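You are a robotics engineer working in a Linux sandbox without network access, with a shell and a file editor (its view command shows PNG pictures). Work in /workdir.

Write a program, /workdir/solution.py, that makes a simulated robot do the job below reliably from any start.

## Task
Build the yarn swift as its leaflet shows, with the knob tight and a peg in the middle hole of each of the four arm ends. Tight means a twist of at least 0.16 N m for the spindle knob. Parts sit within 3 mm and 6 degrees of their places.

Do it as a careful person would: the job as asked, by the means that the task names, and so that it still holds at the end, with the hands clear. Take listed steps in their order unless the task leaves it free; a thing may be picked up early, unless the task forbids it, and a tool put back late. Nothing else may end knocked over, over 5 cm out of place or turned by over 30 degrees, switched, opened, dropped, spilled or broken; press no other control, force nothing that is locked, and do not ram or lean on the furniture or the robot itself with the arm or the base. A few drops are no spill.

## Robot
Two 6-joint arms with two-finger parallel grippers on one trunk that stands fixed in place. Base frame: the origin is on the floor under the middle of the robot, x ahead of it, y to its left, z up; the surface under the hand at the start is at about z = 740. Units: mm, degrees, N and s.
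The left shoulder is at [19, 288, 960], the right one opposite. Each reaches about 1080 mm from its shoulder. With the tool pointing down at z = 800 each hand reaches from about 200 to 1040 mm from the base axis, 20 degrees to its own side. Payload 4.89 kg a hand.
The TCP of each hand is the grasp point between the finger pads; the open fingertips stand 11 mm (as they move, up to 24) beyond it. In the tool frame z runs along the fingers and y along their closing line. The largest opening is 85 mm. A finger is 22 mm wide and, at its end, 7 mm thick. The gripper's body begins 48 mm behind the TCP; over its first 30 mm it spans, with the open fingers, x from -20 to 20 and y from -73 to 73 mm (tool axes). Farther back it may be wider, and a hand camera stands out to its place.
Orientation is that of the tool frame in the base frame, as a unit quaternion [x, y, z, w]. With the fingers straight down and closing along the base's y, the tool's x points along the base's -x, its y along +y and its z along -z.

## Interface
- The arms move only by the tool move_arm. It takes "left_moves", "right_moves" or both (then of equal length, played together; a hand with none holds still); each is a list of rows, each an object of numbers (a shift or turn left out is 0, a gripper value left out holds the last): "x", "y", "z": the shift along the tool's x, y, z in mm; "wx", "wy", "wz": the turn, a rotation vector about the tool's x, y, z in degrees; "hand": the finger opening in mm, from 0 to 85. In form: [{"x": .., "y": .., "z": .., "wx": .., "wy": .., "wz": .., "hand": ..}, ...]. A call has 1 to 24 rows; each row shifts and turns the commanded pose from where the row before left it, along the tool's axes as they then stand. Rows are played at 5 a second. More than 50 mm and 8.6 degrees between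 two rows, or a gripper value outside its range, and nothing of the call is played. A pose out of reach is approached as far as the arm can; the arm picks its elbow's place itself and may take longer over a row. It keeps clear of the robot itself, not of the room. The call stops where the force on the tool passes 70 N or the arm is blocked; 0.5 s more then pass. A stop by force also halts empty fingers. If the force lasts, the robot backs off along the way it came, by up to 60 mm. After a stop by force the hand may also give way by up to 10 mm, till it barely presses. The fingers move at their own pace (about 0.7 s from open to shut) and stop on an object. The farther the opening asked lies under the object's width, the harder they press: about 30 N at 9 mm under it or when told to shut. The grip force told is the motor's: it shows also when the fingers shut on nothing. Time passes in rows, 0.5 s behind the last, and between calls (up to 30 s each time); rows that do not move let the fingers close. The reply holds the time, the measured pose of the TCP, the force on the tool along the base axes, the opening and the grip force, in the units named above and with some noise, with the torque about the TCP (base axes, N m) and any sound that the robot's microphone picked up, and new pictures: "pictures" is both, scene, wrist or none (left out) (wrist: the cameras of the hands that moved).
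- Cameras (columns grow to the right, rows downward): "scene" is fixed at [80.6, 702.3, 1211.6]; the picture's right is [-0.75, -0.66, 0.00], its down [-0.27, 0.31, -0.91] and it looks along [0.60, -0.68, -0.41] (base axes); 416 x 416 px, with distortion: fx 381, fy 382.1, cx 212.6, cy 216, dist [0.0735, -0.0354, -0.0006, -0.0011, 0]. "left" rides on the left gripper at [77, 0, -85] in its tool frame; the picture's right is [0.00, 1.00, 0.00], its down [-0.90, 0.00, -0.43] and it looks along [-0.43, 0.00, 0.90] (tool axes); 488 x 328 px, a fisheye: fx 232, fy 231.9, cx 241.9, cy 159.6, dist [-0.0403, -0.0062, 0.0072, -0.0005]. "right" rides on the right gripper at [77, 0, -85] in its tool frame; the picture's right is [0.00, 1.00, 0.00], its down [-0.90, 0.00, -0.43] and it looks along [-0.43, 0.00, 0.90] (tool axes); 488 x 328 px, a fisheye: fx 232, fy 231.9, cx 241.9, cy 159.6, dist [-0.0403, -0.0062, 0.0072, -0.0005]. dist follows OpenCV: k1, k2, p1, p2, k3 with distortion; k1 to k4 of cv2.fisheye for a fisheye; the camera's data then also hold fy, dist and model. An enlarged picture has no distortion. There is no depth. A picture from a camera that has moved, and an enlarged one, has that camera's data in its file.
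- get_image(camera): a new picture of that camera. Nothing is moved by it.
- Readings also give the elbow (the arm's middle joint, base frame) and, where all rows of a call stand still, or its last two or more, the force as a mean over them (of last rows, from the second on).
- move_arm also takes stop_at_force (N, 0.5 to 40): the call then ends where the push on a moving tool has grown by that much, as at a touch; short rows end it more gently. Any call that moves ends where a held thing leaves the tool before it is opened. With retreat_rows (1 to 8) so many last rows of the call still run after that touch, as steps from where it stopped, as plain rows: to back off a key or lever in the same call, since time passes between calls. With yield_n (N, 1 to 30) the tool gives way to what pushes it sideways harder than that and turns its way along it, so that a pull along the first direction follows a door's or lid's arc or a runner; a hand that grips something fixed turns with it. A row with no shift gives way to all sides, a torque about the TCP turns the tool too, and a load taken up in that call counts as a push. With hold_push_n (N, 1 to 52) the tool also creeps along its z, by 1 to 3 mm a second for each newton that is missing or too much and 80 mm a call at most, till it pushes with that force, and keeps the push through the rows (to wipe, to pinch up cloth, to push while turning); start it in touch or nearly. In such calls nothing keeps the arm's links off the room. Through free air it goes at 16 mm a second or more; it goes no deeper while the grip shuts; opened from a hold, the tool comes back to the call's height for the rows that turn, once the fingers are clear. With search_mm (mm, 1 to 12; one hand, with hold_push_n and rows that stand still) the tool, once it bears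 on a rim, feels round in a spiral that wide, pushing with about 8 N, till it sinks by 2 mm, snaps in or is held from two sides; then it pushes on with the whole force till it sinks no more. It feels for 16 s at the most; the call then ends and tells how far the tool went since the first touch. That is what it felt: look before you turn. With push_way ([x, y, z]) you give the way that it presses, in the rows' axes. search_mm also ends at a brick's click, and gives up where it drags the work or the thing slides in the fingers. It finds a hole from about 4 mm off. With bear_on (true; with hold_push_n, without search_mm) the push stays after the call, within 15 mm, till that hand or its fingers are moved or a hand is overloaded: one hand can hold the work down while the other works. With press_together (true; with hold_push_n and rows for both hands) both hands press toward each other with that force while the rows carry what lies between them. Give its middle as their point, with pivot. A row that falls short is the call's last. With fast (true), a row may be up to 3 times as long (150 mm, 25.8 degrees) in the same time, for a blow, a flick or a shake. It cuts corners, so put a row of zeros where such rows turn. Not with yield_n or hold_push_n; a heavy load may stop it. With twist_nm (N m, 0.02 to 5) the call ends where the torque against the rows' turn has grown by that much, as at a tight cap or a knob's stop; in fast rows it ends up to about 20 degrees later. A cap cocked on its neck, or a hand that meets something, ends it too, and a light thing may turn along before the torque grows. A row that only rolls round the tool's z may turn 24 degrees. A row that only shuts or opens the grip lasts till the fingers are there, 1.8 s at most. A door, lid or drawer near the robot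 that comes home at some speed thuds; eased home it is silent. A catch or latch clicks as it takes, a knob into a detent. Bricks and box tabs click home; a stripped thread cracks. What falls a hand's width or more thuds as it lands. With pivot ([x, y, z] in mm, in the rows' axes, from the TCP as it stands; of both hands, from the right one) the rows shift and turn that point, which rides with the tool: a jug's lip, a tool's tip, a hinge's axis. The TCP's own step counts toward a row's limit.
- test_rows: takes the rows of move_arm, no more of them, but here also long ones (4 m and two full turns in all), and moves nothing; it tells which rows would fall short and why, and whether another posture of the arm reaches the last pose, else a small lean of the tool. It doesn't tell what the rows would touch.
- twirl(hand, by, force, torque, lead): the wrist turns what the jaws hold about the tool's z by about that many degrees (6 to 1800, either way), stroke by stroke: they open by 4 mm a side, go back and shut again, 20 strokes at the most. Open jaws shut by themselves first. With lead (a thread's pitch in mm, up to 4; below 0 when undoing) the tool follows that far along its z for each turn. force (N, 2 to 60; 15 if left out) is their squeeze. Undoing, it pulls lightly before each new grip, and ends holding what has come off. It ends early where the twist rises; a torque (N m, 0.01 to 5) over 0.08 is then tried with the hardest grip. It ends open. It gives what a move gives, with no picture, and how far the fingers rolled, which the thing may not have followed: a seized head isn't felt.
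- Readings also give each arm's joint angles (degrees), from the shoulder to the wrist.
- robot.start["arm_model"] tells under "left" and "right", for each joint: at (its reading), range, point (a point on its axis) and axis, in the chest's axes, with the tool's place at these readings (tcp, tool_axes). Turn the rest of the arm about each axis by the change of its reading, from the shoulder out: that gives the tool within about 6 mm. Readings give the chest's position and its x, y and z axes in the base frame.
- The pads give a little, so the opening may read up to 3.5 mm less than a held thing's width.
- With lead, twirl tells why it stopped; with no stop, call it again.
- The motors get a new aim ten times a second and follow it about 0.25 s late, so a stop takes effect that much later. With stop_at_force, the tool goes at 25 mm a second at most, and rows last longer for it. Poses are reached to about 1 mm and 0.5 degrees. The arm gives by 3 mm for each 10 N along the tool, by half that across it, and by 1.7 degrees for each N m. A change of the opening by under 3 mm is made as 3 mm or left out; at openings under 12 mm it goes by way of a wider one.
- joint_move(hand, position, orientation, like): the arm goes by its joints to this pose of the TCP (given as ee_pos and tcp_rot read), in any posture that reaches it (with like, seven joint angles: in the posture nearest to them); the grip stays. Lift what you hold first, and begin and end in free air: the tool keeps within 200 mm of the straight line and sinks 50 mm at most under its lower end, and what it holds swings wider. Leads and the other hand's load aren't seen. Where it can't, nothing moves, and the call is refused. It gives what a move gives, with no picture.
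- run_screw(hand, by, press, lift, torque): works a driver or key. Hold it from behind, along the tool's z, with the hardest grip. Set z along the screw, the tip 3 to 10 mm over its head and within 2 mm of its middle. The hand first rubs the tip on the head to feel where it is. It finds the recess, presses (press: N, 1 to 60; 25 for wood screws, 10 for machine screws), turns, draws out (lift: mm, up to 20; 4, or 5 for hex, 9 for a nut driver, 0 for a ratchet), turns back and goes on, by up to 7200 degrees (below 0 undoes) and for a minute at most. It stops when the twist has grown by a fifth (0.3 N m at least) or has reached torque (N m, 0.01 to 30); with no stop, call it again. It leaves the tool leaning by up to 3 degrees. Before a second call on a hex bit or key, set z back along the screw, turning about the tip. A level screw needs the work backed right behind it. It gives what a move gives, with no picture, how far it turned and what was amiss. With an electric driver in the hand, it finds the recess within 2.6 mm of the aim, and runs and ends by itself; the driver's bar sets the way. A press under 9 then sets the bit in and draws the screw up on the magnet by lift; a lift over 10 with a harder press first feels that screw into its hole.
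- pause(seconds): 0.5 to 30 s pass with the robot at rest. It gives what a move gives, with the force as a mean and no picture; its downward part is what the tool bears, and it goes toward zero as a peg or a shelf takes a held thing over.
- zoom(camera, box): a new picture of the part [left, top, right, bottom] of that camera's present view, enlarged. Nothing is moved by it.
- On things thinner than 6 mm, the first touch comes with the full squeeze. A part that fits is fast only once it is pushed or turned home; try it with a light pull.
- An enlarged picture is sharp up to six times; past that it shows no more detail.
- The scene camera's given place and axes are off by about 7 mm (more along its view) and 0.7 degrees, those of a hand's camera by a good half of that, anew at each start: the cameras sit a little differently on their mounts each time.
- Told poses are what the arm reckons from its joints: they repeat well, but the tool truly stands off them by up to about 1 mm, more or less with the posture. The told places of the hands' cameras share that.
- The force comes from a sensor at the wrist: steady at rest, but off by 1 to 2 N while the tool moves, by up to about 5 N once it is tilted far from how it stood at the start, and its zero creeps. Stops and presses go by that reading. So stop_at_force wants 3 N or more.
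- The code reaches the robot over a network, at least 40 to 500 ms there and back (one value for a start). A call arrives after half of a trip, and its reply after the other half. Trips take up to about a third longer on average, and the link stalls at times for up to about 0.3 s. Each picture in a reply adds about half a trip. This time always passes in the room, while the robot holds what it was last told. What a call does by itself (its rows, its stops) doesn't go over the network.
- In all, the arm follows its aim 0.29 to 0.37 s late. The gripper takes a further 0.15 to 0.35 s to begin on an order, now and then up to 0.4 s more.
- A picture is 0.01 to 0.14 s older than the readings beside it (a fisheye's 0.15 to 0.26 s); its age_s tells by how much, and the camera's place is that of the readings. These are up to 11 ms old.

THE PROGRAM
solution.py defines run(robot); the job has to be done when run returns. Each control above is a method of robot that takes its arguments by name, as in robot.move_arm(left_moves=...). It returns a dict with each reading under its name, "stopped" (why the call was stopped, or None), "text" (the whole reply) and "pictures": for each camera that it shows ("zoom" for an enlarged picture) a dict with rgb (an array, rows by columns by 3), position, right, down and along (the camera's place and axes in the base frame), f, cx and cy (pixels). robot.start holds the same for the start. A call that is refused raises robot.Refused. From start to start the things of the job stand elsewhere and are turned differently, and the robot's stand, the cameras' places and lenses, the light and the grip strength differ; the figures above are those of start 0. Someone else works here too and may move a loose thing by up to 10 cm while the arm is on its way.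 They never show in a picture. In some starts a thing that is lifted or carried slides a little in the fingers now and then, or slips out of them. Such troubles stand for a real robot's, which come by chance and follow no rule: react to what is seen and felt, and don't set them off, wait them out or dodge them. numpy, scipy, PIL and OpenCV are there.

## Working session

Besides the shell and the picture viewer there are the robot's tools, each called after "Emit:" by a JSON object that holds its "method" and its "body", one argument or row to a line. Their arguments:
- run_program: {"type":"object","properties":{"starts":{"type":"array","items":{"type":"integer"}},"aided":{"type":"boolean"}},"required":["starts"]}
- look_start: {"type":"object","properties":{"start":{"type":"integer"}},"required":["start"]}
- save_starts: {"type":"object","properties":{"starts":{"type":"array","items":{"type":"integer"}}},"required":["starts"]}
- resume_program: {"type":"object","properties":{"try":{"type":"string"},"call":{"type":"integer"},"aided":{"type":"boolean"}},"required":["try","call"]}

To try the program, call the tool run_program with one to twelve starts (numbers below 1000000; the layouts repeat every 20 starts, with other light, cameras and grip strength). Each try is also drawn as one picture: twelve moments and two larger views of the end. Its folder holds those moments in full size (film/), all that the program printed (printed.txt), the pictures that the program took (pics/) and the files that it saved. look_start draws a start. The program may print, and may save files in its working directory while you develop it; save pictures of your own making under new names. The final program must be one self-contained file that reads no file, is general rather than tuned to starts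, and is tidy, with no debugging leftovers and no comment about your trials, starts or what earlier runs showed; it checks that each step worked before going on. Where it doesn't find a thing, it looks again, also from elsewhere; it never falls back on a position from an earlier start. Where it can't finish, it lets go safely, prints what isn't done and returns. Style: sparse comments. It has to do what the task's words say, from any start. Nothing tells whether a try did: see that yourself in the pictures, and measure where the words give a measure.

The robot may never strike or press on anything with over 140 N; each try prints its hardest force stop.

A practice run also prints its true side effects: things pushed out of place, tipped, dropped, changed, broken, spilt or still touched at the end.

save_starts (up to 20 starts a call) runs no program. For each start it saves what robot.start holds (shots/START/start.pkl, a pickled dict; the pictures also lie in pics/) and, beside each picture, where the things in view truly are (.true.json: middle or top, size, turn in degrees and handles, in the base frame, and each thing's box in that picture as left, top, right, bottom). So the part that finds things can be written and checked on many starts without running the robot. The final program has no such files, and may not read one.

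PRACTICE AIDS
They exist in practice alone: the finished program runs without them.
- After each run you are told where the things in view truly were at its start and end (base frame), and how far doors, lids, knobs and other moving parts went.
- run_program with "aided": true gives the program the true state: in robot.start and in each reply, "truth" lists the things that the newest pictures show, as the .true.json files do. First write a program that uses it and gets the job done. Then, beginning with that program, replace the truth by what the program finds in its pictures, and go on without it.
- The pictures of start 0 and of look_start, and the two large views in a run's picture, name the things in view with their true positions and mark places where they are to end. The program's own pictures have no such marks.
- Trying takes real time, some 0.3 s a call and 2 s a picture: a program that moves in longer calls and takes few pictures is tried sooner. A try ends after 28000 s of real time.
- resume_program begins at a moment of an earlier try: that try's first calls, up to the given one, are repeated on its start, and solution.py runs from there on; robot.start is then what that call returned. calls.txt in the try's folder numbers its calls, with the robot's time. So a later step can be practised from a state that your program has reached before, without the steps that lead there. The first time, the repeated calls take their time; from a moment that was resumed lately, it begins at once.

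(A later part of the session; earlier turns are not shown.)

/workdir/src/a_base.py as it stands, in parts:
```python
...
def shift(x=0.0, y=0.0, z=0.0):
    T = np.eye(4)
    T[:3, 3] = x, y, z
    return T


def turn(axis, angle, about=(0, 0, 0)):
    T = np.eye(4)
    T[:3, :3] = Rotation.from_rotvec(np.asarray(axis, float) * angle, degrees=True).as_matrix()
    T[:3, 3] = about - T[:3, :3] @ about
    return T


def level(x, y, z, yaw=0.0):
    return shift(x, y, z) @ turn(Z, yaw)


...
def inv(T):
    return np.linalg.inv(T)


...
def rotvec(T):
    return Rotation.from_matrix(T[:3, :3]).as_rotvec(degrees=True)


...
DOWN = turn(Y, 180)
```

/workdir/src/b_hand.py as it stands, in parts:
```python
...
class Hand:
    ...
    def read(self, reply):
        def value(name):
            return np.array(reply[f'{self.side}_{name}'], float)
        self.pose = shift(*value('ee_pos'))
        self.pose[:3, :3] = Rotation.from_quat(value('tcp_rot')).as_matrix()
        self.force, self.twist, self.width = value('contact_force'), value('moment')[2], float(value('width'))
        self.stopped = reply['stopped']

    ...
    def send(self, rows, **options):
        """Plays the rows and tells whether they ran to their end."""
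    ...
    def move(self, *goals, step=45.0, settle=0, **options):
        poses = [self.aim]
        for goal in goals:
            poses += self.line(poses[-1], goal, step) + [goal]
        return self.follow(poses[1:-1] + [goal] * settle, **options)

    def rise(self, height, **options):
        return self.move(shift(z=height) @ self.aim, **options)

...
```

```bash
cd /workdir; cat runs/023_start1/notes.txt; echo ------; sed -n '/site/,$p' runs/023_start0/notes.txt | cut -c1-170
```

```text
   0 mat (array([758.,  10., 751.,   0.,   0.]), np.float32(0.4632833))
   6 spot stand right [ 807.79 -294.84  751.      1.34    0.  ] 0.38 False 
   6 spot stand right [918.33 -49.49 751.     1.41   0.  ] 0.24 False 
   6 spot pale arm left [623.82 196.   751.    89.54   0.  ] 0.98 False OFF [-1.2 -4.  -0. ] -0 tilt 0
  12 spot stand right [ 807.04 -294.91  751.     -0.      0.  ] 0.60 False 
  37 mount [ 2.23  2.71 -0.41  0.31  0.19  0.32  4.43  0.34 -0.21] 18 0.10
  64 mount [-2.7  -2.15  6.98 -0.25 -0.07  0.24  4.24 -1.56  0.09] 18 0.10
  73 spot stand right [ 807.32 -296.18  751.     -0.35    0.  ] 0.90 False 
  73 spot spindle foot left [850.04 211.27 751.    93.95   0.  ] 0.64 0.22 OFF [-37.  338.3  -0. ] 5 tilt 0
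  73 spot spindle foot right [ 887.19 -126.75  751.     89.34    0.  ] 0.80 0.44 OFF [ 0.2  0.2 -0. ] 0 tilt 0
  73 spot cross foot left [850.   211.27 751.    93.95   0.  ] 1.00 0.22 OFF [-1.  -0.7 -0. ] -0 tilt 0
  73 spot collar left [731.17 283.83 751.     0.5    0.  ] 1.00 False OFF [-0.8 -0.2  0. ] 0 tilt 0
  73 spot pale arm left [623.9  200.71 751.    89.34   0.  ] 1.00 False OFF [-1.1  0.7 -0. ] -1 tilt 0
  73 spot dark arm right [ 683.29 -185.71  751.     89.68    0.  ] 0.93 False OFF [ 0.3 -0.7 -0. ] -0 tilt 0
  73 spot knob right [ 747.92 -136.9   751.      0.5     0.  ] 0.92 False OFF [-0.1  0.1  0. ] 0 tilt 0
  81 spot spindle foot right [ 887.28 -126.68  751.     89.35    0.  ] 0.80 0.72 OFF [0.3 0.3 0. ] 0 tilt 0
  81 site [  5. 120.   0. 125.   0.] 30.34
  86 TROUBLE no clear way for the right hand
  91 spot spindle foot left [849.71 210.95 751.    93.93   0.  ] 0.64 0.22 OFF [-37.3 338.   -0. ] 5 tilt 0
  91 spot spindle foot right [ 887.21 -126.9   751.     89.33    0.  ] 0.83 0.72 OFF [0.2 0.1 0. ] 0 tilt 0
  91 spot cross foot left [849.69 211.06 751.    93.93   0.  ] 1.00 0.22 OFF [-1.3 -0.9 -0. ] -0 tilt 0
  91 spot collar left [730.85 283.46 751.     0.     0.  ] 1.00 False OFF [-1.1 -0.5 -0. ] 0 tilt 0
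  91 spot pale arm left [623.8  200.54 751.    89.34   0.  ] 0.99 False OFF [-1.2  0.5 -0. ] -1 tilt 0
  91 spot dark arm right [ 683.27 -185.87  751.     89.64    0.  ] 0.93 False OFF [ 0.3 -0.9 -0. ] -0 tilt 0
  91 spot knob right [ 747.9 -136.9  751.     0.     0. ] 0.92 False OFF [-0.1  0.1  0. ] 0 tilt 0
  91 site [  5. 120.   0. 125.   0.] 30.34
  99 TROUBLE no clear way for the right hand
 103 spot spindle foot left [849.75 210.94 751.    93.93   0.  ] 0.64 0.22 OFF [-37.2 337.9  -0. ] 5 tilt 0
 103 spot spindle foot right [ 887.16 -126.88  751.     89.35    0.  ] 0.81 0.61 OFF [0.2 0.1 0. ] 0 tilt 0
 103 spot cross foot left [849.68 210.99 751.    93.94   0.  ] 1.00 0.22 OFF [-1.3 -1.  -0. ] -0 tilt 0
 103 spot collar left [730.86 283.42 751.     0.     0.  ] 1.00 False OFF [-1.1 -0.6 -0. ] 0 tilt 0
 103 spot pale arm left [623.82 200.46 751.    89.34   0.  ] 0.98 False OFF [-1.2  0.5 -0. ] -1 tilt 0
 103 spot dark arm right [ 683.18 -185.84  751.     89.66    0.  ] 0.94 False OFF [ 0.2 -0.8 -0. ] -0 tilt 0
 103 spot knob right [ 747.9  -136.96  751.     -0.      0.  ] 0.92 False OFF [-0.1  0.   0. ] 0 tilt 0
 103 site [  5. 120.   0. 125.   0.] 30.34
 110 TROUBLE no clear way for the right hand
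 115 spot spindle foot left [849.81 210.98 751.    93.93   0.  ] 0.64 0.22 OFF [-37.2 338.   -0. ] 5 tilt 0
 115 spot spindle foot right [ 887.21 -126.9   751.     89.35    0.  ] 0.77 0.56 OFF [0.2 0.1 0. ] 0 tilt 0
 115 spot cross foot left [849.74 211.06 751.    93.93   0.  ] 1.00 0.22 OFF [-1.3 -0.9 -0. ] -0 tilt 0
 115 spot collar left [730.93 283.51 751.     0.     0.  ] 1.00 False OFF [-1.1 -0.5 -0. ] 0 tilt 0
 115 spot pale arm left [623.89 200.52 751.    89.33   0.  ] 0.99 False OFF [-1.1  0.5 -0. ] -1 tilt 0
 115 spot dark arm right [ 683.2  -185.88  751.     89.65    0.  ] 0.95 False OFF [ 0.2 -0.9 -0. ] -0 tilt 0
 115 spot knob right [ 747.86 -137.    751.     -0.      0.  ] 0.88 False OFF [-0.1 -0.   0. ] 0 tilt 0
 115 site [  5. 120.   0. 125.   0.] 30.34
 122 TROUBLE no clear way for the right hand
 126 spot spindle foot left [849.9  210.73 751.    93.95   0.  ] 0.64 0.22 OFF [-37.1 337.7  -0. ] 5 tilt 0
 126 spot spindle foot right [ 887.17 -126.82  751.     89.35    0.  ] 0.76 0.39 OFF [0.2 0.2 0. ] 0 tilt 0
 126 spot cross foot left [849.88 210.74 751.    93.94   0.  ] 1.00 0.22 OFF [-1.1 -1.3 -0. ] -0 tilt 0
 126 spot collar left [731.13 283.27 751.    -0.     0.  ] 1.00 False OFF [-0.9 -0.7  0. ] 0 tilt 0
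 126 spot pale arm left [623.83 200.17 751.    89.34   0.  ] 0.99 False OFF [-1.2  0.2 -0. ] -1 tilt 0
 126 spot dark arm right [ 683.58 -185.76  751.     89.52    0.  ] 0.85 False OFF [ 0.6 -0.8 -0. ] -0 tilt 0
 126 spot knob right [ 747.89 -136.93  751.     -0.      0.  ] 0.96 False OFF [-0.1  0.1  0. ] 0 tilt 0
 134 spot spindle foot right [ 886.96 -127.08  751.     89.34    0.  ] 0.83 0.67 OFF [-0.  -0.1 -0. ] 0 tilt 0
 134 site [  5. 120.   0. 125.   0.] 30.32
 139 TROUBLE no clear way for the right hand
------
  73 site [ 15. -10.   0. 135.   0.] 28.98
  81 see spindle foot [ 1.62  0.22 -0.   -0.04  0.  ] 0.74 OFF [ 0.6  0.6 -0. ] 0 tilt 0
  84 see spindle foot [0.04 0.03 0.   0.   0.  ] 0.71 OFF [ 0.6  0.6 -0. ] 0 tilt 0
  88 gripped spindle foot right 8.10 [-0.6 -1.4  0.2]
  92 see spindle foot [-0.14 -0.46 -0.36  0.05  0.37] 0.71 OFF [ 1.8  0.9 -0.5] 0 tilt 0
  96 put spindle foot [-0.01 -0.39 -0.45 -0.09  0.21] [ 0.3 -0.1  1.1]
  99 see spindle foot [ 0.88  0.64 -0.   -0.09  0.  ] 0.70 OFF [ 0.3  0.7 -0. ] 0 tilt 0
 109 see dark arm [0.32 0.1  0.   0.11 0.  ] 0.95 OFF [ 0.5 -1.2  0. ] 0 tilt 0
 112 see dark arm [-0.05 -0.23  0.   -0.01  0.  ] 0.91 OFF [ 0.8 -1.3  0. ] 0 tilt 0
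 116 gripped dark arm left 30.10 [ 0.  -0.8  2.3]
 119 see dark arm [ 2.52  0.51  4.72 -0.62  1.81] 0.67 OFF [1.2 2.1 4.5] -0 tilt 0
 122 put dark arm [ 0.74  1.54  3.69 -0.29  0.31] [ 0.1 -0.4  0.3]
 125 see dark arm [-2.69  1.41  0.    0.24  0.  ] 0.90 OFF [ 0.9 -1.2  0. ] -1 tilt 0
 132 see cross foot [ 0.13 -0.04  0.    0.01  0.  ] 1.00 OFF [1.  0.3 0. ] -0 tilt 0
 135 see cross foot [-0.04  0.02  0.    0.01  0.  ] 1.00 OFF [1.  0.2 0. ] -0 tilt 0
 139 gripped cross foot left 40.00 [0.1 0.2 1.4]
 143 see spindle foot [-1.17  0.69 -0.06 -0.03  0.  ] 0.71 OFF [ 0.7 -0.6 -0.1] 0 tilt 0
 143 see cross foot [ 0.59  0.75  0.79 -0.18  1.8 ] 0.76 OFF [ 0.8 -0.4  0.9] -0 tilt 0
 145 arrive [-0.88  0.95 -1.02] [-0.14 -0.04  0.2 ]
 146 arrive [-0.1  -0.08  0.15] [-0.1   0.06  0.05]
 155 lower cross foot 12.15 [-0.4 -0.9 -0.6] True
 163 felt 3.14 [0.1 0.1 0.3]
 164 lower cross foot 2.55 [ 0.4 -0.2 -0.8] True
 167 see cross foot [ 0.01 -0.03  0.44  0.08  0.  ] 1.00 OFF [ 0.7 -0.6  0.4] 0 tilt 0
 170 see collar [ 0.02 -0.35  0.   -0.    0.  ] 0.94 OFF [ 1.  -0.9  0. ] 0 tilt 0
 174 see collar [-0.23  0.71 -0.    0.    0.  ] 0.98 OFF [ 0.8 -0.2 -0. ] 0 tilt 0
 177 gripped collar left 29.40 [ 0.7 -0.6  1.5]
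 182 see feet [-0.05 -0.32  0.15  0.09  0.  ] 0.94 OFF [ 0.9 -0.4  0.1] 0 tilt 0
 182 see collar [ 1.27 -0.07 -0.93  0.    0.9 ] 0.84 OFF [ 1.  -0.2 -0.8] 0 tilt 0
 183 arrive [-0.38 -0.24  0.37] [ 0.13 -0.1  -0.06]
 185 arrive [ 0.48 -0.17  0.37] [-0.34  0.03 -0.06]
 186 arrive [-0.96  0.4  -0.24] [ 0.23 -0.05  0.05]
 189 lower collar 45.46 [1.2 0.1 0.9] True
 199 felt -0.93 [ 0.1 -0.4  1.3]
 201 lower collar -0.93 [0.5 0.  1.5] True
 204 see collar [-0.91  0.1   0.23 -0.    0.  ] 0.95 OFF [0.3 0.3 0.3] 0 tilt 0
 207 see pale arm [ 0.28  0.1   0.   -0.03  0.  ] 0.97 OFF [ 0.2 -0.1  0. ] 0 tilt 0
 210 see pale arm [ 0.16  0.01 -0.   -0.09  0.  ] 0.96 OFF [0.2 0.  0. ] 0 tilt 0
 214 gripped pale arm left 30.10 [-0.4 -0.2  1.4]
 217 TROUBLE the pale arm slipped out of the fingers
 226 spot feet right [682.75  46.43 751.    46.19   0.  ] 0.70 False OFF [ 0.7 -2.6 -0. ] -90 tilt 0
 226 spot pale arm left [529.03 244.39 751.    91.85   0.  ] 0.98 False OFF [ 0.  -0.6 -0. ] -0 tilt 0
 226 spot dark arm right [ 575.43 -187.15  751.    106.41    0.  ] 0.97 False OFF [ 0.4 -1.2 -0. ] -1 tilt 0
 226 spot knob right [667.96 -95.77 751.     1.5    0.  ] 0.88 False OFF [ 1.  -0.8  0. ] 0 tilt 0
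 236 see pale arm [ 0.28  0.1  -0.   -0.05  0.  ] 0.95 OFF [-0.1 -0.3 -0. ] -0 tilt 0
 239 see pale arm [-0.29 -0.17  0.   -0.01  0.  ] 0.96 OFF [ 0.1 -0.6 -0. ] -0 tilt 0
 243 gripped pale arm left 30.10 [0.3 0.  0.7]
 247 see feet [ 1.33 -1.23  0.19  0.05  0.  ] 0.91 OFF [ 0.6 -0.8  0.2] 0 tilt 0
 247 see pale arm [-0.15  0.16 -0.56 -0.1   0.19] 0.91 OFF [ 0.4 -0.1 -0.5] 0 tilt 0
 249 arrive [ 0.06  0.16 -0.03] [ 0.28  0.16 -0.22]
 251 arrive [-0.2   0.08  0.32] [ 0.   -0.07  0.39]
 252 arrive [ 0.57 -0.38 -0.1 ] [-0.25 -0.05 -0.23]
 255 lower pale arm 16.40 [0.1 0.6 0.2] True
 261 felt -0.23 [0.3 0.3 1.3]
 262 lower pale arm -0.30 [-0.1  0.9  1. ] True
 265 see pale arm [ 0.91 -0.05  0.66 -0.11  0.  ] 0.93 OFF [ 0.  -0.1  0.8] 0 tilt 0
 274 see dark arm [ 1.08 -0.69 -0.    0.06  0.  ] 0.93 OFF [ 0.8  0.1 -0. ] -1 tilt 0
 277 see dark arm [ 0.25  0.27 -0.    0.02  0.  ] 0.96 OFF [ 0.5  0.2 -0. ] -1 tilt 0
 281 gripped dark arm right 30.10 [0.  0.3 1.1]
 288 see pale arm [ 0.96 -1.51 -0.05 -0.2   0.38] 0.94 OFF [1.  1.  0.1] 0 tilt 0
 288 see feet [ 0.19 -1.13 -0.25 -0.03  0.  ] 0.73 OFF [ 1.3  0.2 -0.1] 0 tilt 0
 288 see dark arm [-2.08  0.01 -4.66  0.06  4.08] 0.88 OFF [ 0.3  2.5 -0.5] -1 tilt 4
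 290 arrive [ 1.64 -0.81 -2.02] [-0.16 -0.23  0.47]
 291 arrive [-0.79 -0.9   0.25] [ 0.38 -0.2  -0.13]
 293 arrive [ 0.55  0.44 -0.49] [-0.16  0.03 -0.04]
 296 lower dark arm 9.14 [0.7 0.2 1.1] True
 299 felt 9.12 [-0.1  1.2  2.6]
 300 lower dark arm 9.15 [0.5 0.5 0.5] True
 302 felt 9.15 [-0.8  0.6  2.9]
 304 lower dark arm 9.08 [0.1 0.5 1.8] True
 306 felt 9.16 [-0.3  2.   2.9]
 307 lower dark arm 9.06 [0.8 1.  1. ] True
 310 felt 9.09 [-0.5  1.7  0.7]
 312 see pale arm [ 0.01  0.42 -0.18 -3.94  0.34] 0.93 OFF [ 1.   0.9 -0.2] 0 tilt 0
 312 see feet [-0.38  0.44 -0.05 -0.05  0.  ] 0.50 OFF [ 1.3  0.6 -0.1] 0 tilt 0
 312 see dark arm [-0.49  0.1  -2.53  0.11  0.75] 0.87 OFF [ 1.4  2.4 -2.3] 0 tilt 1
 314 arrive [-0.56 -0.46 -1.14] [ 0.39  0.26 -0.04]
 315 arrive [0.38 0.74 0.35] [-0.1  -0.05  0.19]
 317 arrive [ 0.32 -0.25 -0.47] [-0.2  -0.01 -0.07]
 321 lower dark arm 6.40 [0.7 0.8 1. ] True
 323 felt 6.06 [0.4 0.7 2.2]
 324 lower dark arm 6.13 [0.8 0.5 1. ] True
 326 felt 5.96 [-1.3  2.3  2.4]
 328 lower dark arm 6.09 [0.3 1.4 1.3] True
 330 felt 6.13 [-0.4  2.9  2.3]
 331 lower dark arm 6.10 [0.5 1.2 0.6] True
 334 felt 6.04 [-0.9  2.5  2.8]
 336 see pale arm [ 0.41  0.32  0.12 -2.03  0.4 ] 0.92 OFF [0.7 0.7 0. ] 0 tilt 0
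 336 see feet [-0.44  0.86  0.08 -0.44  0.  ] 0.59 OFF [ 1.  -0.3 -0. ] -0 tilt 0
 336 see dark arm [ 0.7  -0.15  2.14 -0.08  0.6 ] 0.93 OFF [ 1.   1.4 -0.9] -0 tilt 1
 338 arrive [ 0.81  0.03 -1.37] [0.24 0.11 0.3 ]
 339 arrive [0.02 0.19 0.38] [ 0.04  0.18 -0.07]
 342 lower dark arm 20.35 [-0.5  1.  -1.4] True
 347 felt 8.68 [0.8 0.2 1.3]
 348 lower dark arm 8.68 [0.7 0.5 1.6] True
 351 felt 8.72 [ 0.9 -0.2  0.8]
 352 lower dark arm 8.72 [0.4 0.  1.1] True
 354 felt 8.75 [ 0.8 -0.2  2.8]
 356 lower dark arm 8.72 [0.9 0.4 1. ] True
 358 felt 8.79 [1.  0.4 0.6]
 360 TROUBLE the dark arm would not go on the spindle
 367 spot feet right [682.76  46.39 751.    46.19   0.  ] 0.55 False OFF [ 0.8 -1.6 -0. ] -90 tilt 0
 367 spot pale arm right [682.85  45.3  799.   126.68   0.  ] 0.78 False OFF [ 0.8 -2.7 -0. ] -0 tilt 0
 367 spot knob right [ 841.27 -243.97  751.      1.5     0.  ] 0.31 False OFF [ 174.3 -149.     0. ] 0 tilt 0
 367 spot knob right [667.98 -96.03 751.     1.5    0.  ] 0.38 False OFF [ 1. -1.  0.] 0 tilt 0
 373 spot knob right [ 752.42 -173.93  751.      1.5     0.  ] 0.29 False OFF [ 85.4 -78.9  -0. ] 0 tilt 0
 373 spot knob right [586.92 -57.89 751.     1.5    0.  ] 0.33 False OFF [-80.1  37.1   0. ] 0 tilt 0
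 379 spot knob right [667.83 -96.83 751.     1.5    0.  ] 0.88 False OFF [ 0.8 -1.8  0. ] 0 tilt 0
 387 see dark arm [-0.16  0.7  -1.34  0.05  0.53] 0.89 OFF [ 1.2 -0.8 -2.9] -0 tilt 0
 390 put dark arm [-0.31 -0.23 -2.13 -0.38  0.48] [0.  0.1 1. ]
 393 see dark arm [ 1.34  0.32 -0.    0.14  0.  ] 0.92 OFF [ 0.8  0.4 -0. ] 0 tilt 0
 395 see dark arm [-0.03 -0.26 -0.   -0.03  0.  ] 0.93 OFF [ 1.   0.5 -0. ] 0 tilt 0
 398 see dark arm [ 0.    0.33 -0.    0.03  0.  ] 0.96 OFF [ 0.7  0.4 -0. ] 0 tilt 0
 402 gripped dark arm right 30.10 [ 0.4 -0.1  0.7]
 405 TROUBLE the dark arm slipped out of the fingers
 412 spot feet right [682.71  46.51 751.    46.2    0.  ] 0.53 False OFF [ 0.7 -1.5 -0. ] -90 tilt 0
 412 spot feet left [786.35 157.07 751.    46.92   0.  ] 0.28 False OFF [104.3 109.1   0. ] -89 tilt 0
 412 spot pale arm right [682.75  45.68 799.   126.67   0.  ] 0.89 False OFF [ 0.8 -2.3 -0. ] -0 tilt 0
 412 spot dark arm right [ 579.22 -193.14  751.    106.31    0.  ] 0.96 False OFF [ 0.2 -1.1 -0. ] 0 tilt 0
 412 spot knob right [667.78 -95.83 751.     1.5    0.  ] 1.00 False OFF [ 0.8 -0.8  0. ] 0 tilt 0
 418 spot feet right [683.06  47.24 751.    46.15   0.  ] 0.61 False OFF [ 1.1 -0.8 -0. ] -90 tilt 0
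 418 spot pale arm right [683.01  46.26 799.   126.59   0.  ] 0.85 False OFF [ 1.  -1.7 -0. ] -0 tilt 0
 427 see dark arm [ 0.89 -0.54 -0.    0.04  0.  ] 0.97 OFF [ 0.5 -0.1 -0. ] 0 tilt 0
 430 see dark arm [ 0.31  0.17 -0.    0.01  0.  ] 0.96 OFF [ 0.3  0.1 -0. ] 0 tilt 0
 434 gripped dark arm right 30.10 [ 0.  -0.3  0.5]
 441 see pale arm [ 1.38 -0.59  0.13 -0.08  0.41] 0.99 OFF [0.7 0.8 0.1] -0 tilt 0
 441 see feet [ 0.98 -1.1  -0.33  0.03  0.  ] 0.91 OFF [ 1.1  0.7 -0.3] 0 tilt 0
 441 see dark arm [-0.62 -0.35 -0.37 -0.13  0.13] 0.94 OFF [0.9 1.4 0.1] -1 tilt 0
 443 arrive [-0.43 -0.22  0.2 ] [-0.03 -0.03 -0.16]
 444 arrive [0.28 0.21 0.46] [0.04 0.19 0.06]
 446 arrive [ 0.44 -0.15 -0.51] [ 0.04 -0.17  0.06]
 449 lower dark arm 8.59 [0.  0.8 0.6] True
 452 felt 6.86 [-1.5  1.7  1.3]
 453 lower dark arm 0.20 [0.1 0.2 1.3] True
 456 see dark arm [ 0.17  0.26 -0.65  0.06  0.  ] 0.93 OFF [ 1.1  1.4 -1. ] -0 tilt 0
 459 see knob [-0.02  1.48  0.    0.    0.  ] 0.88 OFF [0.7 0.6 0. ] 0 tilt 0
 462 see knob [ 0.23  0.13 -0.    0.    0.  ] 0.88 OFF [ 0.9  0.8 -0. ] 0 tilt 0
 466 gripped knob right 31.30 [-0.2 -0.6  1. ]
 470 see arms [-0.01  0.61  0.19 -0.28  0.35] 0.92 OFF [ 1.5  1.3 -0.1] -1 tilt 0
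 470 see feet [ 0.09 -0.11 -0.26  0.1   0.  ] 0.69 OFF [ 1.1  0.9 -0.6] 0 tilt 0
 470 see knob [ 1.21 -0.23 -0.97  0.    0.17] 0.69 OFF [ 1.1  2.3 -0.8] 0 tilt 1
 472 arrive [ 0.08 -0.46 -0.17] [-0.52 -0.26  0.05]
 474 arrive [-0.07 -0.19  0.33] [-0.03  0.03  0.05]
 476 lower knob -0.38 [-0.6  0.6 -0.1] True
 482 see arms [1.16 1.14 0.44 0.12 0.28] 0.88 OFF [ 0.9  0.3 -0.2] -1 tilt 0
 482 see feet [-0.44  1.05 -0.1   0.27  0.  ] 0.67 OFF [ 0.7  0.8 -0.7] -0 tilt 0
 501 stroke 0.02 [-2.   2.   0.9] 31.30 None
 517 stroke 0.03 [-0.1  3.3  2.3] 31.30 None
 517 turning site [-15. -10.   0.] 28.07 667.08
 535 stroke 0.03 [ 1.5 -1.8  0.6] 31.60 None
 551 stroke 0.04 [-0.4  0.   0.4] 31.90 None
 567 stroke 0.04 [-0.9 -0.4  0.3] 31.60 None
 584 stroke 0.04 [-0.7 -0.3  3. ] 31.30 None
 600 stroke -0.18 [-0.7  0.1  0.7] 31.30 stopped in row 12 (right hand): the torque grew by the amount asked; the commanded pose is now the measured one
 610 stroke -0.22 [-0.3 -0.7  1.7] 31.60 stopped in row 2 (right hand): the torque grew by the amount asked; the commanded pose is now the measured one
 616 stroke -0.14 [0.6 0.  0.8] 30.70 stopped in row 2 (right hand): the torque grew by the amount asked; the commanded pose is now the measured one
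 623 stroke -0.15 [0.4 0.1 1.2] 31.30 stopped in row 2 (right hand): the torque grew by the amount asked; the commanded pose is now the measured one
 630 stroke -0.27 [ 0.4 -0.5  1. ] 31.30 stopped in row 2 (right hand): the torque grew by the amount asked; the commanded pose is now the measured one
 637 stroke -0.09 [0.1 0.5 0.4] 30.70 stopped in row 2 (right hand): the torque grew by the amount asked; the commanded pose is now the measured one
 650 spot feet right [653.92  45.3  751.   151.35   0.  ] 0.48 False OFF [-0.1 -1.7  0. ] 0 tilt 0
 650 spot feet right [768.63 -35.6  751.   135.01   0.  ] 0.24 False OFF [114.6 -82.6   0. ] -16 tilt 0
 650 spot arms right [654.78  44.78 799.    45.11   0.  ] 0.79 False OFF [ 0.8 -2.2 -0. ] 0 tilt 0
 656 spot feet right [655.62  45.68 751.    61.36   0.  ] 0.36 False OFF [ 1.6 -1.3 -0. ] -90 tilt 0
 656 spot feet left [559.72 177.44 751.   134.58   0.  ] 0.20 False OFF [-94.3 130.4   0. ] -16 tilt 0
 656 spot arms right [655.03  45.99 799.    45.07   0.  ] 0.76 False OFF [ 1. -1. -0.] 0 tilt 0
 663 spot feet right [653.33  40.82 751.    60.4    0.  ] 0.36 False OFF [-0.7 -6.2  0. ] 89 tilt 0
 663 spot feet right [ 666.89 -365.12  751.   -178.96    0.  ] 0.28 False OFF [  12.9 -412.1    0. ] 30 tilt 0
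 663 spot arms right [654.15  42.16 799.    45.26   0.  ] 0.62 False OFF [ 0.1 -4.8 -0. ] 0 tilt 0
 672 spot feet right [654.56  46.44 751.    61.24   0.  ] 0.39 False OFF [ 0.6 -0.6 -0. ] -90 tilt 0
 672 spot feet left [842.81  43.76 751.    91.12   0.  ] 0.19 False OFF [188.8  -3.2   0. ] -60 tilt 0
 672 spot arms right [654.3   46.81 799.    45.12   0.  ] 0.87 False OFF [ 0.3 -0.2 -0. ] 0 tilt 0
 672 TROUBLE not found: swift
 678 spot feet right [655.1   44.51 751.    61.35   0.  ] 0.45 False OFF [ 1.1 -2.5  0. ] -90 tilt 0
 678 spot feet right [768.18 -35.47 751.   135.06   0.  ] 0.17 False OFF [114.2 -82.5  -0. ] -16 tilt 0
 678 spot arms right [654.58  44.7  799.    45.13   0.  ] 0.79 False OFF [ 0.6 -2.3 -0. ] 0 tilt 0
 684 spot feet right [655.7   45.17 751.    61.36   0.  ] 0.37 False OFF [ 1.7 -1.8 -0. ] -90 tilt 0
 684 spot feet left [554.01 182.34 751.   135.01   0.  ] 0.26 False OFF [-100.   135.3    0. ] -16 tilt 0
 684 spot arms right [655.07  45.51 799.    45.09   0.  ] 0.76 False OFF [ 1.1 -1.5 -0. ] 0 tilt 0
 691 spot feet right [653.39  41.19 751.    60.6    0.  ] 0.34 False OFF [-0.6 -5.8 -0. ] 90 tilt 0
 691 spot feet right [ 742.29 -363.35  751.      1.05    0.  ] 0.30 False OFF [  88.3 -410.4    0. ] 30 tilt 0
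 691 spot arms right [654.08  41.99 799.    45.24   0.  ] 0.59 False OFF [ 0.1 -5.  -0. ] 0 tilt 0
 700 spot feet right [654.69  46.12 751.    61.02   0.  ] 0.39 False OFF [ 0.7 -0.9 -0. ] -90 tilt 0
 700 spot feet left [575.59  88.81 751.   124.84   0.  ] 0.10 False OFF [-78.4  41.8  -0. ] -26 tilt 0
 700 spot arms right [654.56  46.53 799.    45.1    0.  ] 0.87 False OFF [ 0.6 -0.5 -0. ] 0 tilt 0
 700 TROUBLE not found: swift
```

```bash
cd /workdir; ls runs/023_start0; cat runs/023_start0/printed.txt | tail -20; grep -n "" runs/023_start0/calls.txt | awk -F: '$1>200' | cut -c1-150 | sed -n '60,130p'
```

```text
calls.txt
film
film.png
log.pkl
notes.txt
pics
printed.txt
solution.py
Trouble: the pale arm slipped out of the fingers
Trouble: the dark arm would not go on the spindle
Trouble: the dark arm slipped out of the fingers
Trouble: not found: swift
Trouble: not found: swift
Not done: tighten, set_pegs
clock 707 real 866
260:260 419.8 s zoom
261:261 423.0 s move_arm
262:262 427.2 s move_arm
263:263 427.3 s zoom
264:264 430.3 s move_arm
265:265 430.4 s zoom
266:266 432.6 s move_arm
267:267 434.2 s move_arm
268:268 435.4 s move_arm
269:269 440.6 s move_arm
270:270 440.6 s zoom
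271:271 440.8 s zoom
272:272 441.1 s zoom
273:273 442.7 s move_arm
274:274 444.3 s move_arm
275:275 445.8 s move_arm
276:276 449.3 s move_arm
277:277 451.7 s move_arm
278:278 453.4 s move_arm
279:279 454.8 s move_arm
280:280 456.5 s move_arm
281:281 456.6 s zoom
282:282 459.3 s move_arm
283:283 459.4 s zoom
284:284 462.4 s move_arm
285:285 462.4 s zoom
286:286 464.7 s move_arm
287:287 466.1 s move_arm
288:288 467.2 s move_arm
289:289 470.2 s move_arm
290:290 470.2 s zoom
291:291 470.5 s zoom
292:292 470.7 s zoom
293:293 472.3 s move_arm
294:294 473.9 s move_arm
295:295 475.9 s move_arm
296:296 477.2 s move_arm
297:297 479.0 s move_arm
298:298 481.7 s move_arm
299:299 481.8 s zoom
300:300 482.0 s zoom
301:301 487.7 s move_arm
302:302 489.3 s move_arm
303:303 491.6 s move_arm
304:304 493.0 s move_arm
305:305 494.0 s move_arm
306:306 497.9 s move_arm
307:307 501.1 s move_arm
308:308 502.4 s move_arm
309:309 506.0 s move_arm
310:310 507.3 s move_arm
311:311 508.7 s move_arm
312:312 509.6 s move_arm
313:313 514.0 s move_arm
314:314 517.1 s move_arm
315:315 519.1 s move_arm
316:316 520.5 s move_arm
317:317 524.1 s move_arm
318:318 525.5 s move_arm
319:319 526.8 s move_arm
320:320 527.8 s move_arm
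321:321 532.1 s move_arm
322:322 535.3 s move_arm
323:323 536.7 s move_arm
324:324 540.3 s move_arm
325:325 541.7 s move_arm
326:326 543.0 s move_arm
327:327 544.0 s move_arm
328:328 548.0 s move_arm
329:329 551.1 s move_arm
330:330 552.7 s move_arm
```

```bash
cd /workdir; sed -n '/site/,$p' runs/023_start12/notes.txt | cut -c1-170 | grep -v "spot" | head -120; ls dev
```

```text
  66 site [ 15. 120.   0. 125.   0.] 23.70
  76 see spindle foot [ 8.08  5.81  0.   -0.05  0.  ] 0.14 OFF [  0.8 -56.3   0. ] 0 tilt 0
  76 TROUBLE the spindle foot is not where it should be
  85 site [ 15. 120.   0. 125.   0.] 23.66
  94 see spindle foot [ 0.6  -0.01  0.    0.    0.  ] 0.74 OFF [ 1.3 -0.   0. ] 0 tilt 0
  97 see spindle foot [ 0.06 -0.   -0.   -0.01  0.  ] 0.70 OFF [1.3 0.  0. ] -0 tilt 0
 101 gripped spindle foot left 7.90 [1.  1.2 0.5]
 104 see spindle foot [ 0.18  0.2  -0.54 -0.06  0.55] 0.81 OFF [ 0.6  0.5 -0.8] -0 tilt 0
 107 put spindle foot [-0.52 -0.11 -0.54 -0.16  0.43] [0.4 0.1 1.1]
 110 see spindle foot [-0.53  0.35 -0.    0.09  0.  ] 0.79 OFF [ 0.4 -0.  -0. ] -0 tilt 0
 115 see cross foot [ 0.96 -0.08  0.   -0.11  0.  ] 1.00 OFF [0.8 0.2 0. ] 0 tilt 0
 118 see cross foot [-0.21 -0.06  0.   -0.    0.  ] 1.00 OFF [0.9 0.  0. ] 0 tilt 0
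 122 gripped cross foot left 40.00 [0.6 0.9 0.9]
 126 see spindle foot [-0.2  -0.17 -0.25  0.08  0.  ] 0.95 OFF [ 0.7 -0.1 -0.2] 0 tilt 0
 126 see cross foot [ 0.21  0.7  -0.45  0.06  0.07] 0.94 OFF [ 0.6  0.2 -0.4] 0 tilt 0
 128 arrive [ 0.44 -0.72 -0.94] [ 0.    0.16 -0.02]
 130 arrive [0.3  1.05 0.44] [ 0.26 -0.16  0.02]
 131 arrive [-0.34 -0.69 -0.26] [0.11 0.13 0.13]
 134 lower cross foot 56.04 [-0.1  1.3  0.3] True
 144 felt 14.78 [ 0.2  0.5 -0.2]
 146 lower cross foot 7.68 [0.6 0.8 0.7] True
 148 felt 6.03 [ 0.3  1.5 -1.1]
 150 lower cross foot 0.33 [ 0.2  1.  -0.8] True
 153 see cross foot [-0.59 -0.59  0.5   1.17  0.  ] 1.00 OFF [ 0.5 -0.9  0.3] 0 tilt 0
 156 see collar [-0.52  0.7  -0.    0.    0.  ] 0.98 OFF [ 0.5 -0.1 -0. ] 0 tilt 0
 159 see collar [ 0.17  0.23 -0.    0.    0.  ] 0.92 OFF [ 0.7  0.2 -0. ] 0 tilt 0
 162 gripped collar left 32.00 [0.4 0.3 1.1]
 167 see feet [-0.72 -0.58 -0.08  1.2   0.  ] 0.94 OFF [ 0.6 -0.3 -0.3] 0 tilt 0
 167 see collar [ 0.48  0.4  -1.11 -0.    0.42] 0.90 OFF [ 1.2  0.3 -0.5] 0 tilt 0
 169 arrive [0.08 0.01 0.13] [0.24 0.09 0.1 ]
 177 lower collar -0.67 [0.5 0.9 2.9] False
 180 see collar [ 0.06 -0.29 -0.11 -0.    0.  ] 0.98 OFF [ 0.4 -0.6 -0.4] 0 tilt 0
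 183 see pale arm [ 0.94  0.15 -0.   -0.01  0.  ] 0.98 OFF [ 1.1 -0.1 -0. ] 0 tilt 0
 186 see pale arm [ 0.18  0.03 -0.   -0.03  0.  ] 0.99 OFF [ 1.  0. -0.] 0 tilt 0
 190 gripped pale arm left 29.90 [0.3 1.1 0.3]
 194 see feet [-0.05  0.54  0.04  0.01  0.  ] 0.83 OFF [ 0.1 -0.7 -0.3] 0 tilt 0
 194 see pale arm [-0.7  -0.46 -0.48 -0.1   0.26] 0.86 OFF [ 1.1 -0.4 -1. ] 0 tilt 0
 196 arrive [-0.14 -0.17  1.25] [-0.06  0.21  0.13]
 200 lower pale arm 0.14 [0.7 0.4 1. ] True
 203 see pale arm [ 0.51 -0.35  0.04  0.08  0.  ] 0.89 OFF [ 1.1 -0.1 -0.3] 0 tilt 0
 207 see dark arm [-0.17 -1.73 -0.    0.09  0.  ] 0.94 OFF [-0.  -0.4 -0. ] 0 tilt 0
 210 see dark arm [-0.05 -0.19 -0.    0.    0.  ] 0.95 OFF [ 0.2 -0.4 -0. ] 0 tilt 0
 213 gripped dark arm left 29.90 [0.1 0.7 1.4]
 222 see pale arm [ 0.45 -0.17  0.27  0.08  0.2 ] 0.89 OFF [ 1.  -0.2 -0. ] 0 tilt 0
 222 see feet [-0.21 -0.14  0.05 -0.52  0.  ] 0.68 OFF [ 0.4 -0.8 -0.2] -0 tilt 0
 222 see dark arm [-0.5   0.23 -1.44 -0.35  0.02] 0.83 OFF [ 0.5  0.7 -1.4] -0 tilt 0
 224 arrive [-0.58  0.94 -0.42] [ 0.    0.18 -0.25]
 225 arrive [-0.11 -0.48  0.07] [ 0.26 -0.14 -0.14]
 227 arrive [ 0.54 -0.08  0.26] [0.08 0.04 0.11]
 230 lower dark arm 7.55 [0.2 1.1 0.4] True
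 233 felt 7.25 [1.1 0.9 0.1]
 234 lower dark arm 7.15 [1.  1.  0.2] True
 236 felt 5.05 [1.7 0.9 0.4]
 238 lower dark arm -1.73 [0.7 1.4 0.6] True
 241 see dark arm [ 0.18 -0.04 -0.31  0.18  0.  ] 0.95 OFF [ 1.2  0.1 -0.5] -1 tilt 0
 244 see knob [ 1.11 -0.07 -0.    0.    0.  ] 0.96 OFF [-0.1 -0.1 -0. ] 0 tilt 0
 247 see knob [ 0.29 -0.04 -0.    0.    0.  ] 0.92 OFF [ 0.2 -0.1 -0. ] 0 tilt 0
 251 gripped knob left 31.30 [0.5 0.7 1. ]
 255 see arms [ 0.6   0.69  0.15 -0.25  0.15] 0.84 OFF [ 1.3 -0.7 -0.1] -1 tilt 0
 255 see feet [1.18 0.17 0.01 0.06 0.  ] 0.79 OFF [-0.4  0.1 -0.2] -0 tilt 0
 255 see knob [ 0.06 -0.35 -1.24  0.    0.13] 0.81 OFF [ 1.  -0.5 -1.2] 0 tilt 0
 257 arrive [-0.69 -0.87  0.09] [-0.02 -0.    0.12]
 259 arrive [0.03 0.63 0.19] [-0.11  0.06  0.  ]
 260 arrive [ 0.27 -0.49  0.39] [ 0.02 -0.16 -0.11]
 262 lower knob -1.11 [0.5 1.3 0.9] True
 267 see arms [0.37 0.56 0.15 0.08 0.32] 0.83 OFF [ 0.6 -0.6 -0.1] -1 tilt 0
 267 see feet [ 0.73 -0.04  0.04  0.11  0.  ] 0.63 OFF [ 0.2  0.7 -0.2] -0 tilt 0
 284 stroke 0.00 [0.  1.2 0.5] 31.00 None
 299 stroke 0.01 [-0.5 -0.8  3.4] 31.30 None
 299 turning site [-30.  10.   0.] 30.00 717.29
 321 stroke -0.02 [ 4.2 -0.8  0.6] 31.30 None
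 337 stroke 0.03 [0.4 0.8 0.6] 31.70 None
 352 stroke 0.03 [0.5 0.9 0.6] 32.00 None
 368 stroke 0.03 [0.5 1.1 0.4] 31.70 None
 384 stroke 0.02 [0.3 0.5 3.4] 31.30 None
 394 stroke -0.20 [0.5 0.7 1.8] 31.30 stopped in row 8 (left hand): the torque grew by the amount asked; the commanded pose is now the measured one
 402 stroke -0.16 [0.5 1.4 1.9] 31.70 stopped in row 2 (left hand): the torque grew by the amount asked; the commanded pose is now the measured one
 408 stroke -0.14 [0.1 1.6 0.8] 31.30 stopped in row 2 (left hand): the torque grew by the amount asked; the commanded pose is now the measured one
 415 stroke -0.22 [0.4 1.3 1.6] 31.00 stopped in row 2 (left hand): the torque grew by the amount asked; the commanded pose is now the measured one
 421 stroke -0.21 [0.8 0.7 1.2] 31.00 stopped in row 2 (left hand): the torque grew by the amount asked; the commanded pose is now the measured one
 452 TROUBLE not found: swift
 479 TROUBLE not found: swift
 506 TROUBLE not found: swift
 534 TROUBLE not found: swift
build.sh
cal0.py
collect.py
devhead.py
devtail.py
exp_assemble.py
exp_knob.py
exp_peg.py
explib.py
holefit.py
lib.py
mosaic.py
mount.pkl
plansim.py
v0.py
```

```bash
cd /workdir; cat dev/exp_peg.py | head -90; cat dev/plansim.py
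```

```text
import time
def run(robot):
    robot.start.update(robot.pause(seconds=.5))
    L, h = H(robot,'left'), H(robot,'right')
    robot.start['pictures'] = robot.get_image(camera='scene')['pictures']
    def pegs():
        r = robot.get_image(camera='right')
        print('    ', [(t['name'][:5], t['centre'], t['yaw'], t['tilt'], t['foot_top_z']) for t in r['truth'] if t['name'] in ('pale swift arm','spindle foot') or t['name']=='swift peg' and t['centre'][2] > 830])
        return r
    P = np.array([738., -106, 0])
    a = np.radians(-58); out = np.array([np.cos(a), np.sin(a), 0]); ax = np.cross(Z, out)
    Q = Rot.from_rotvec(ax*np.radians(5.5)).as_matrix()
    tip = h.p + 83*h.R[:,2]
    h.go(tip + Q@(h.p-tip), Q@h.cR, step=2, free=False); print(h.p, h.F); pegs()
    for k in range(12):
        r = h.rows([dict(z=2.),dict(z=0),dict(z=0)])
        print(k, h.p, r['right_mean force'], h.M, h.extra(r)); pegs()
        if k%3 == 2: side(robot, str(k), P+830*Z, 25)
        if r['right_mean force'][2] > 18: break
    side(robot, 'end', P+830*Z, 25)
    h.rows([dict(z=-3.)]*4); print(h.p, h.F); pegs()
    h.grip(30); pegs(); side(robot, 'end', P+830*Z, 25)
exec(open('/workdir/dev/lib.py').read())
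import json
class Fake:
    def __init__(s, st): s.start = st
def layouts():
    import re
    txt = open('/workdir/layouts.txt').read().split('\n')
    for s in range(20):
        items = re.findall(r'\| ([a-z ]+) (-?\d+),(-?\d+) y(-?\d+)', txt[2*s+1])
        yield s, [(n, float(x), float(y), float(a)) for n, x, y, a in items]
def bench(s, items, cls=None):
    b = (cls or Bench)(Fake(pickle.load(open(f'/workdir/shots/{s}/start.pkl','rb'))))
    pegs = []
    for n, x, y, a in items:
        k = {'bearing collar':'collar','spindle knob':'knob'}.get(n, n)
        if k == 'board': b.mat = level(x, y, 751, wrap(a+90))
        elif k == 'peg': pegs.append((x, y)); b.loose[f'peg {len(pegs)}'] = Thing('peg', shift(x, y, 753))
        elif k in SEATS: b.loose[k] = Thing(k, level(x, y, 751, a))
    b.loose['stand'] = Thing('stand', level(*np.mean(pegs, 0), 751, yaw_of(b.mat)))
    return b
def simulate(b):
    DEV['loud'] = False
    t0 = time.time(); b.base = b.choose_site(); out = ['site %s %.1fs' % (say(inv(b.mat) @ b.base)[[0,1,3]].round(), time.time()-t0)]
    while len(b.built) < 6:
        name, (c, h, g, goal) = b.next_move(); i = [np.allclose(g, x) for x in grips(name)[0]].index(True)
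        gap = clearance(gripper(WIDTHS[name]+14).surface, [b.loose[name].pose @ g], b.things(but=name))[0]
        out.append('%s:%s%s%s' % (name[:4], h.side[0], '' if not grips(name)[1][i] else f'(way{i})', '' if gap > 12 else '[%.0f]' % gap))
        if norm((goal-b.base)[:2,3]) > 1:
            b.loose[name] = Thing(name, goal); out[-1] = 'PARK %s %s' % (out[-1], say(inv(b.mat) @ goal)[[0,1,3]].round())
        else:
            if b.built: out[-1] += ' r%.0f' % room(name, [inv(b.base) @ b.loose[name].pose], len(b.built))[0]
            del b.loose[name]; b.built.append(name)
    b.turning_site(h)
    return ' '.join(out) + DEV['log'][-1][17:]
if __name__ == '__main__':
    for s, items in layouts():
        try: print(s, simulate(bench(s, items)))
        except Trouble as e: print(s, '!!', e)
```

View /workdir/runs/023_start8/film.png

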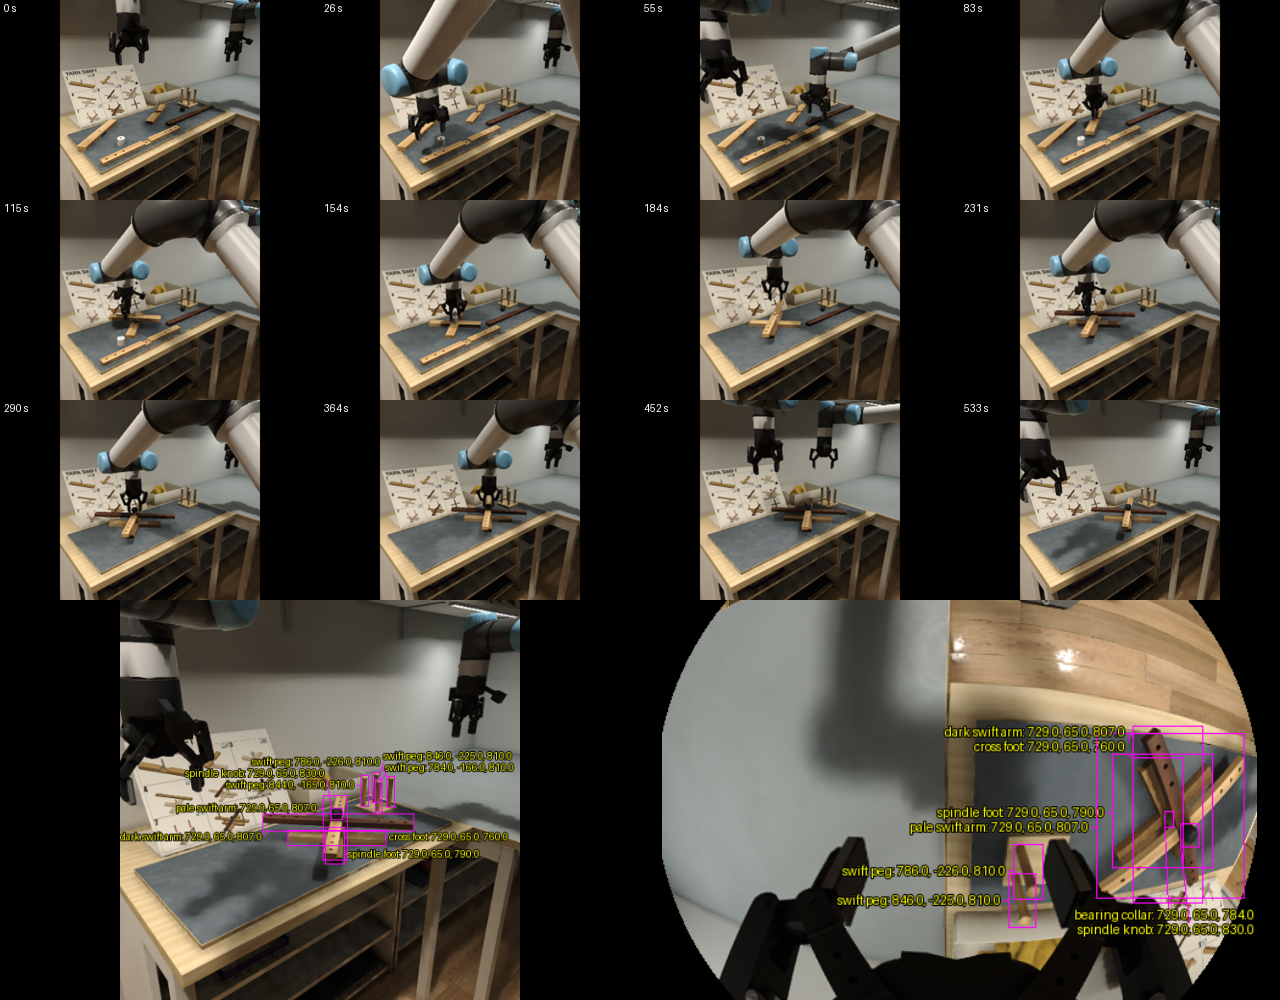

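```bash
cd /workdir; cat > dev/exp_noise.py <<'EOF'
np.set_printoptions(precision=2, suppress=True, linewidth=200)
def run(robot):
    h = Hand(robot, 'right')
    T = level(680, -120, 950, 30) @ DOWN
    def p(tag):
        m = h.pose @ inv(h.aim)
        return '%s %s %s' % (tag, (h.pose - h.aim)[:3, 3].round(1), rotvec(m).round(1))
    h.move(T, settle=2); print(p('far'))
    for i in range(4):
        h.move(shift(3, 3, 5) @ T @ turn((1, 1, 1), 1.2), T, settle=1); a = p('one call')
        h.read(robot.pause(seconds=1)); b = p('| pause')
        h.send([{'x': 0}]*2); print(a, b, p('| still'))
    for i in range(4):
        h.move(shift(3, 3, 5) @ T @ turn((1, 1, 1), 1.2), settle=1); a = p('out')
        h.move(T, settle=1); print(a, p('| back'))
    for i in range(4):
        h.move(shift(4, 4, 5) @ T, settle=1); a = p('out')
        h.move(T, settle=1); print(a, p('| back noturn'))
    for i in range(3):
        h.rise(-10, step=2, stop_at_force=3); a = p('down')
        h.rise(10, step=2, settle=2); print(a, p('| up'))
    print('steps x', [ (h.move(shift(x=.4) @ h.aim, settle=1), (h.pose - T)[:3, 3].round(1).tolist())[1] for i in range(8)])
    print('steps -y', [ (h.move(shift(y=-.4) @ h.aim, settle=1), (h.pose - T)[:3, 3].round(1).tolist())[1] for i in range(8)])
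    h.move(T)
    for i in range(6):
        h.move(shift(0, 0, 8) @ T, shift(.3*i, 0, 0) @ T, settle=1); print('via up', .3*i, (h.pose - T)[:3, 3].round(1))
EOF
cat src/a_base.py src/b_hand.py src/c_shapes.py dev/exp_noise.py > solution.py
```

```text
(no output)
```

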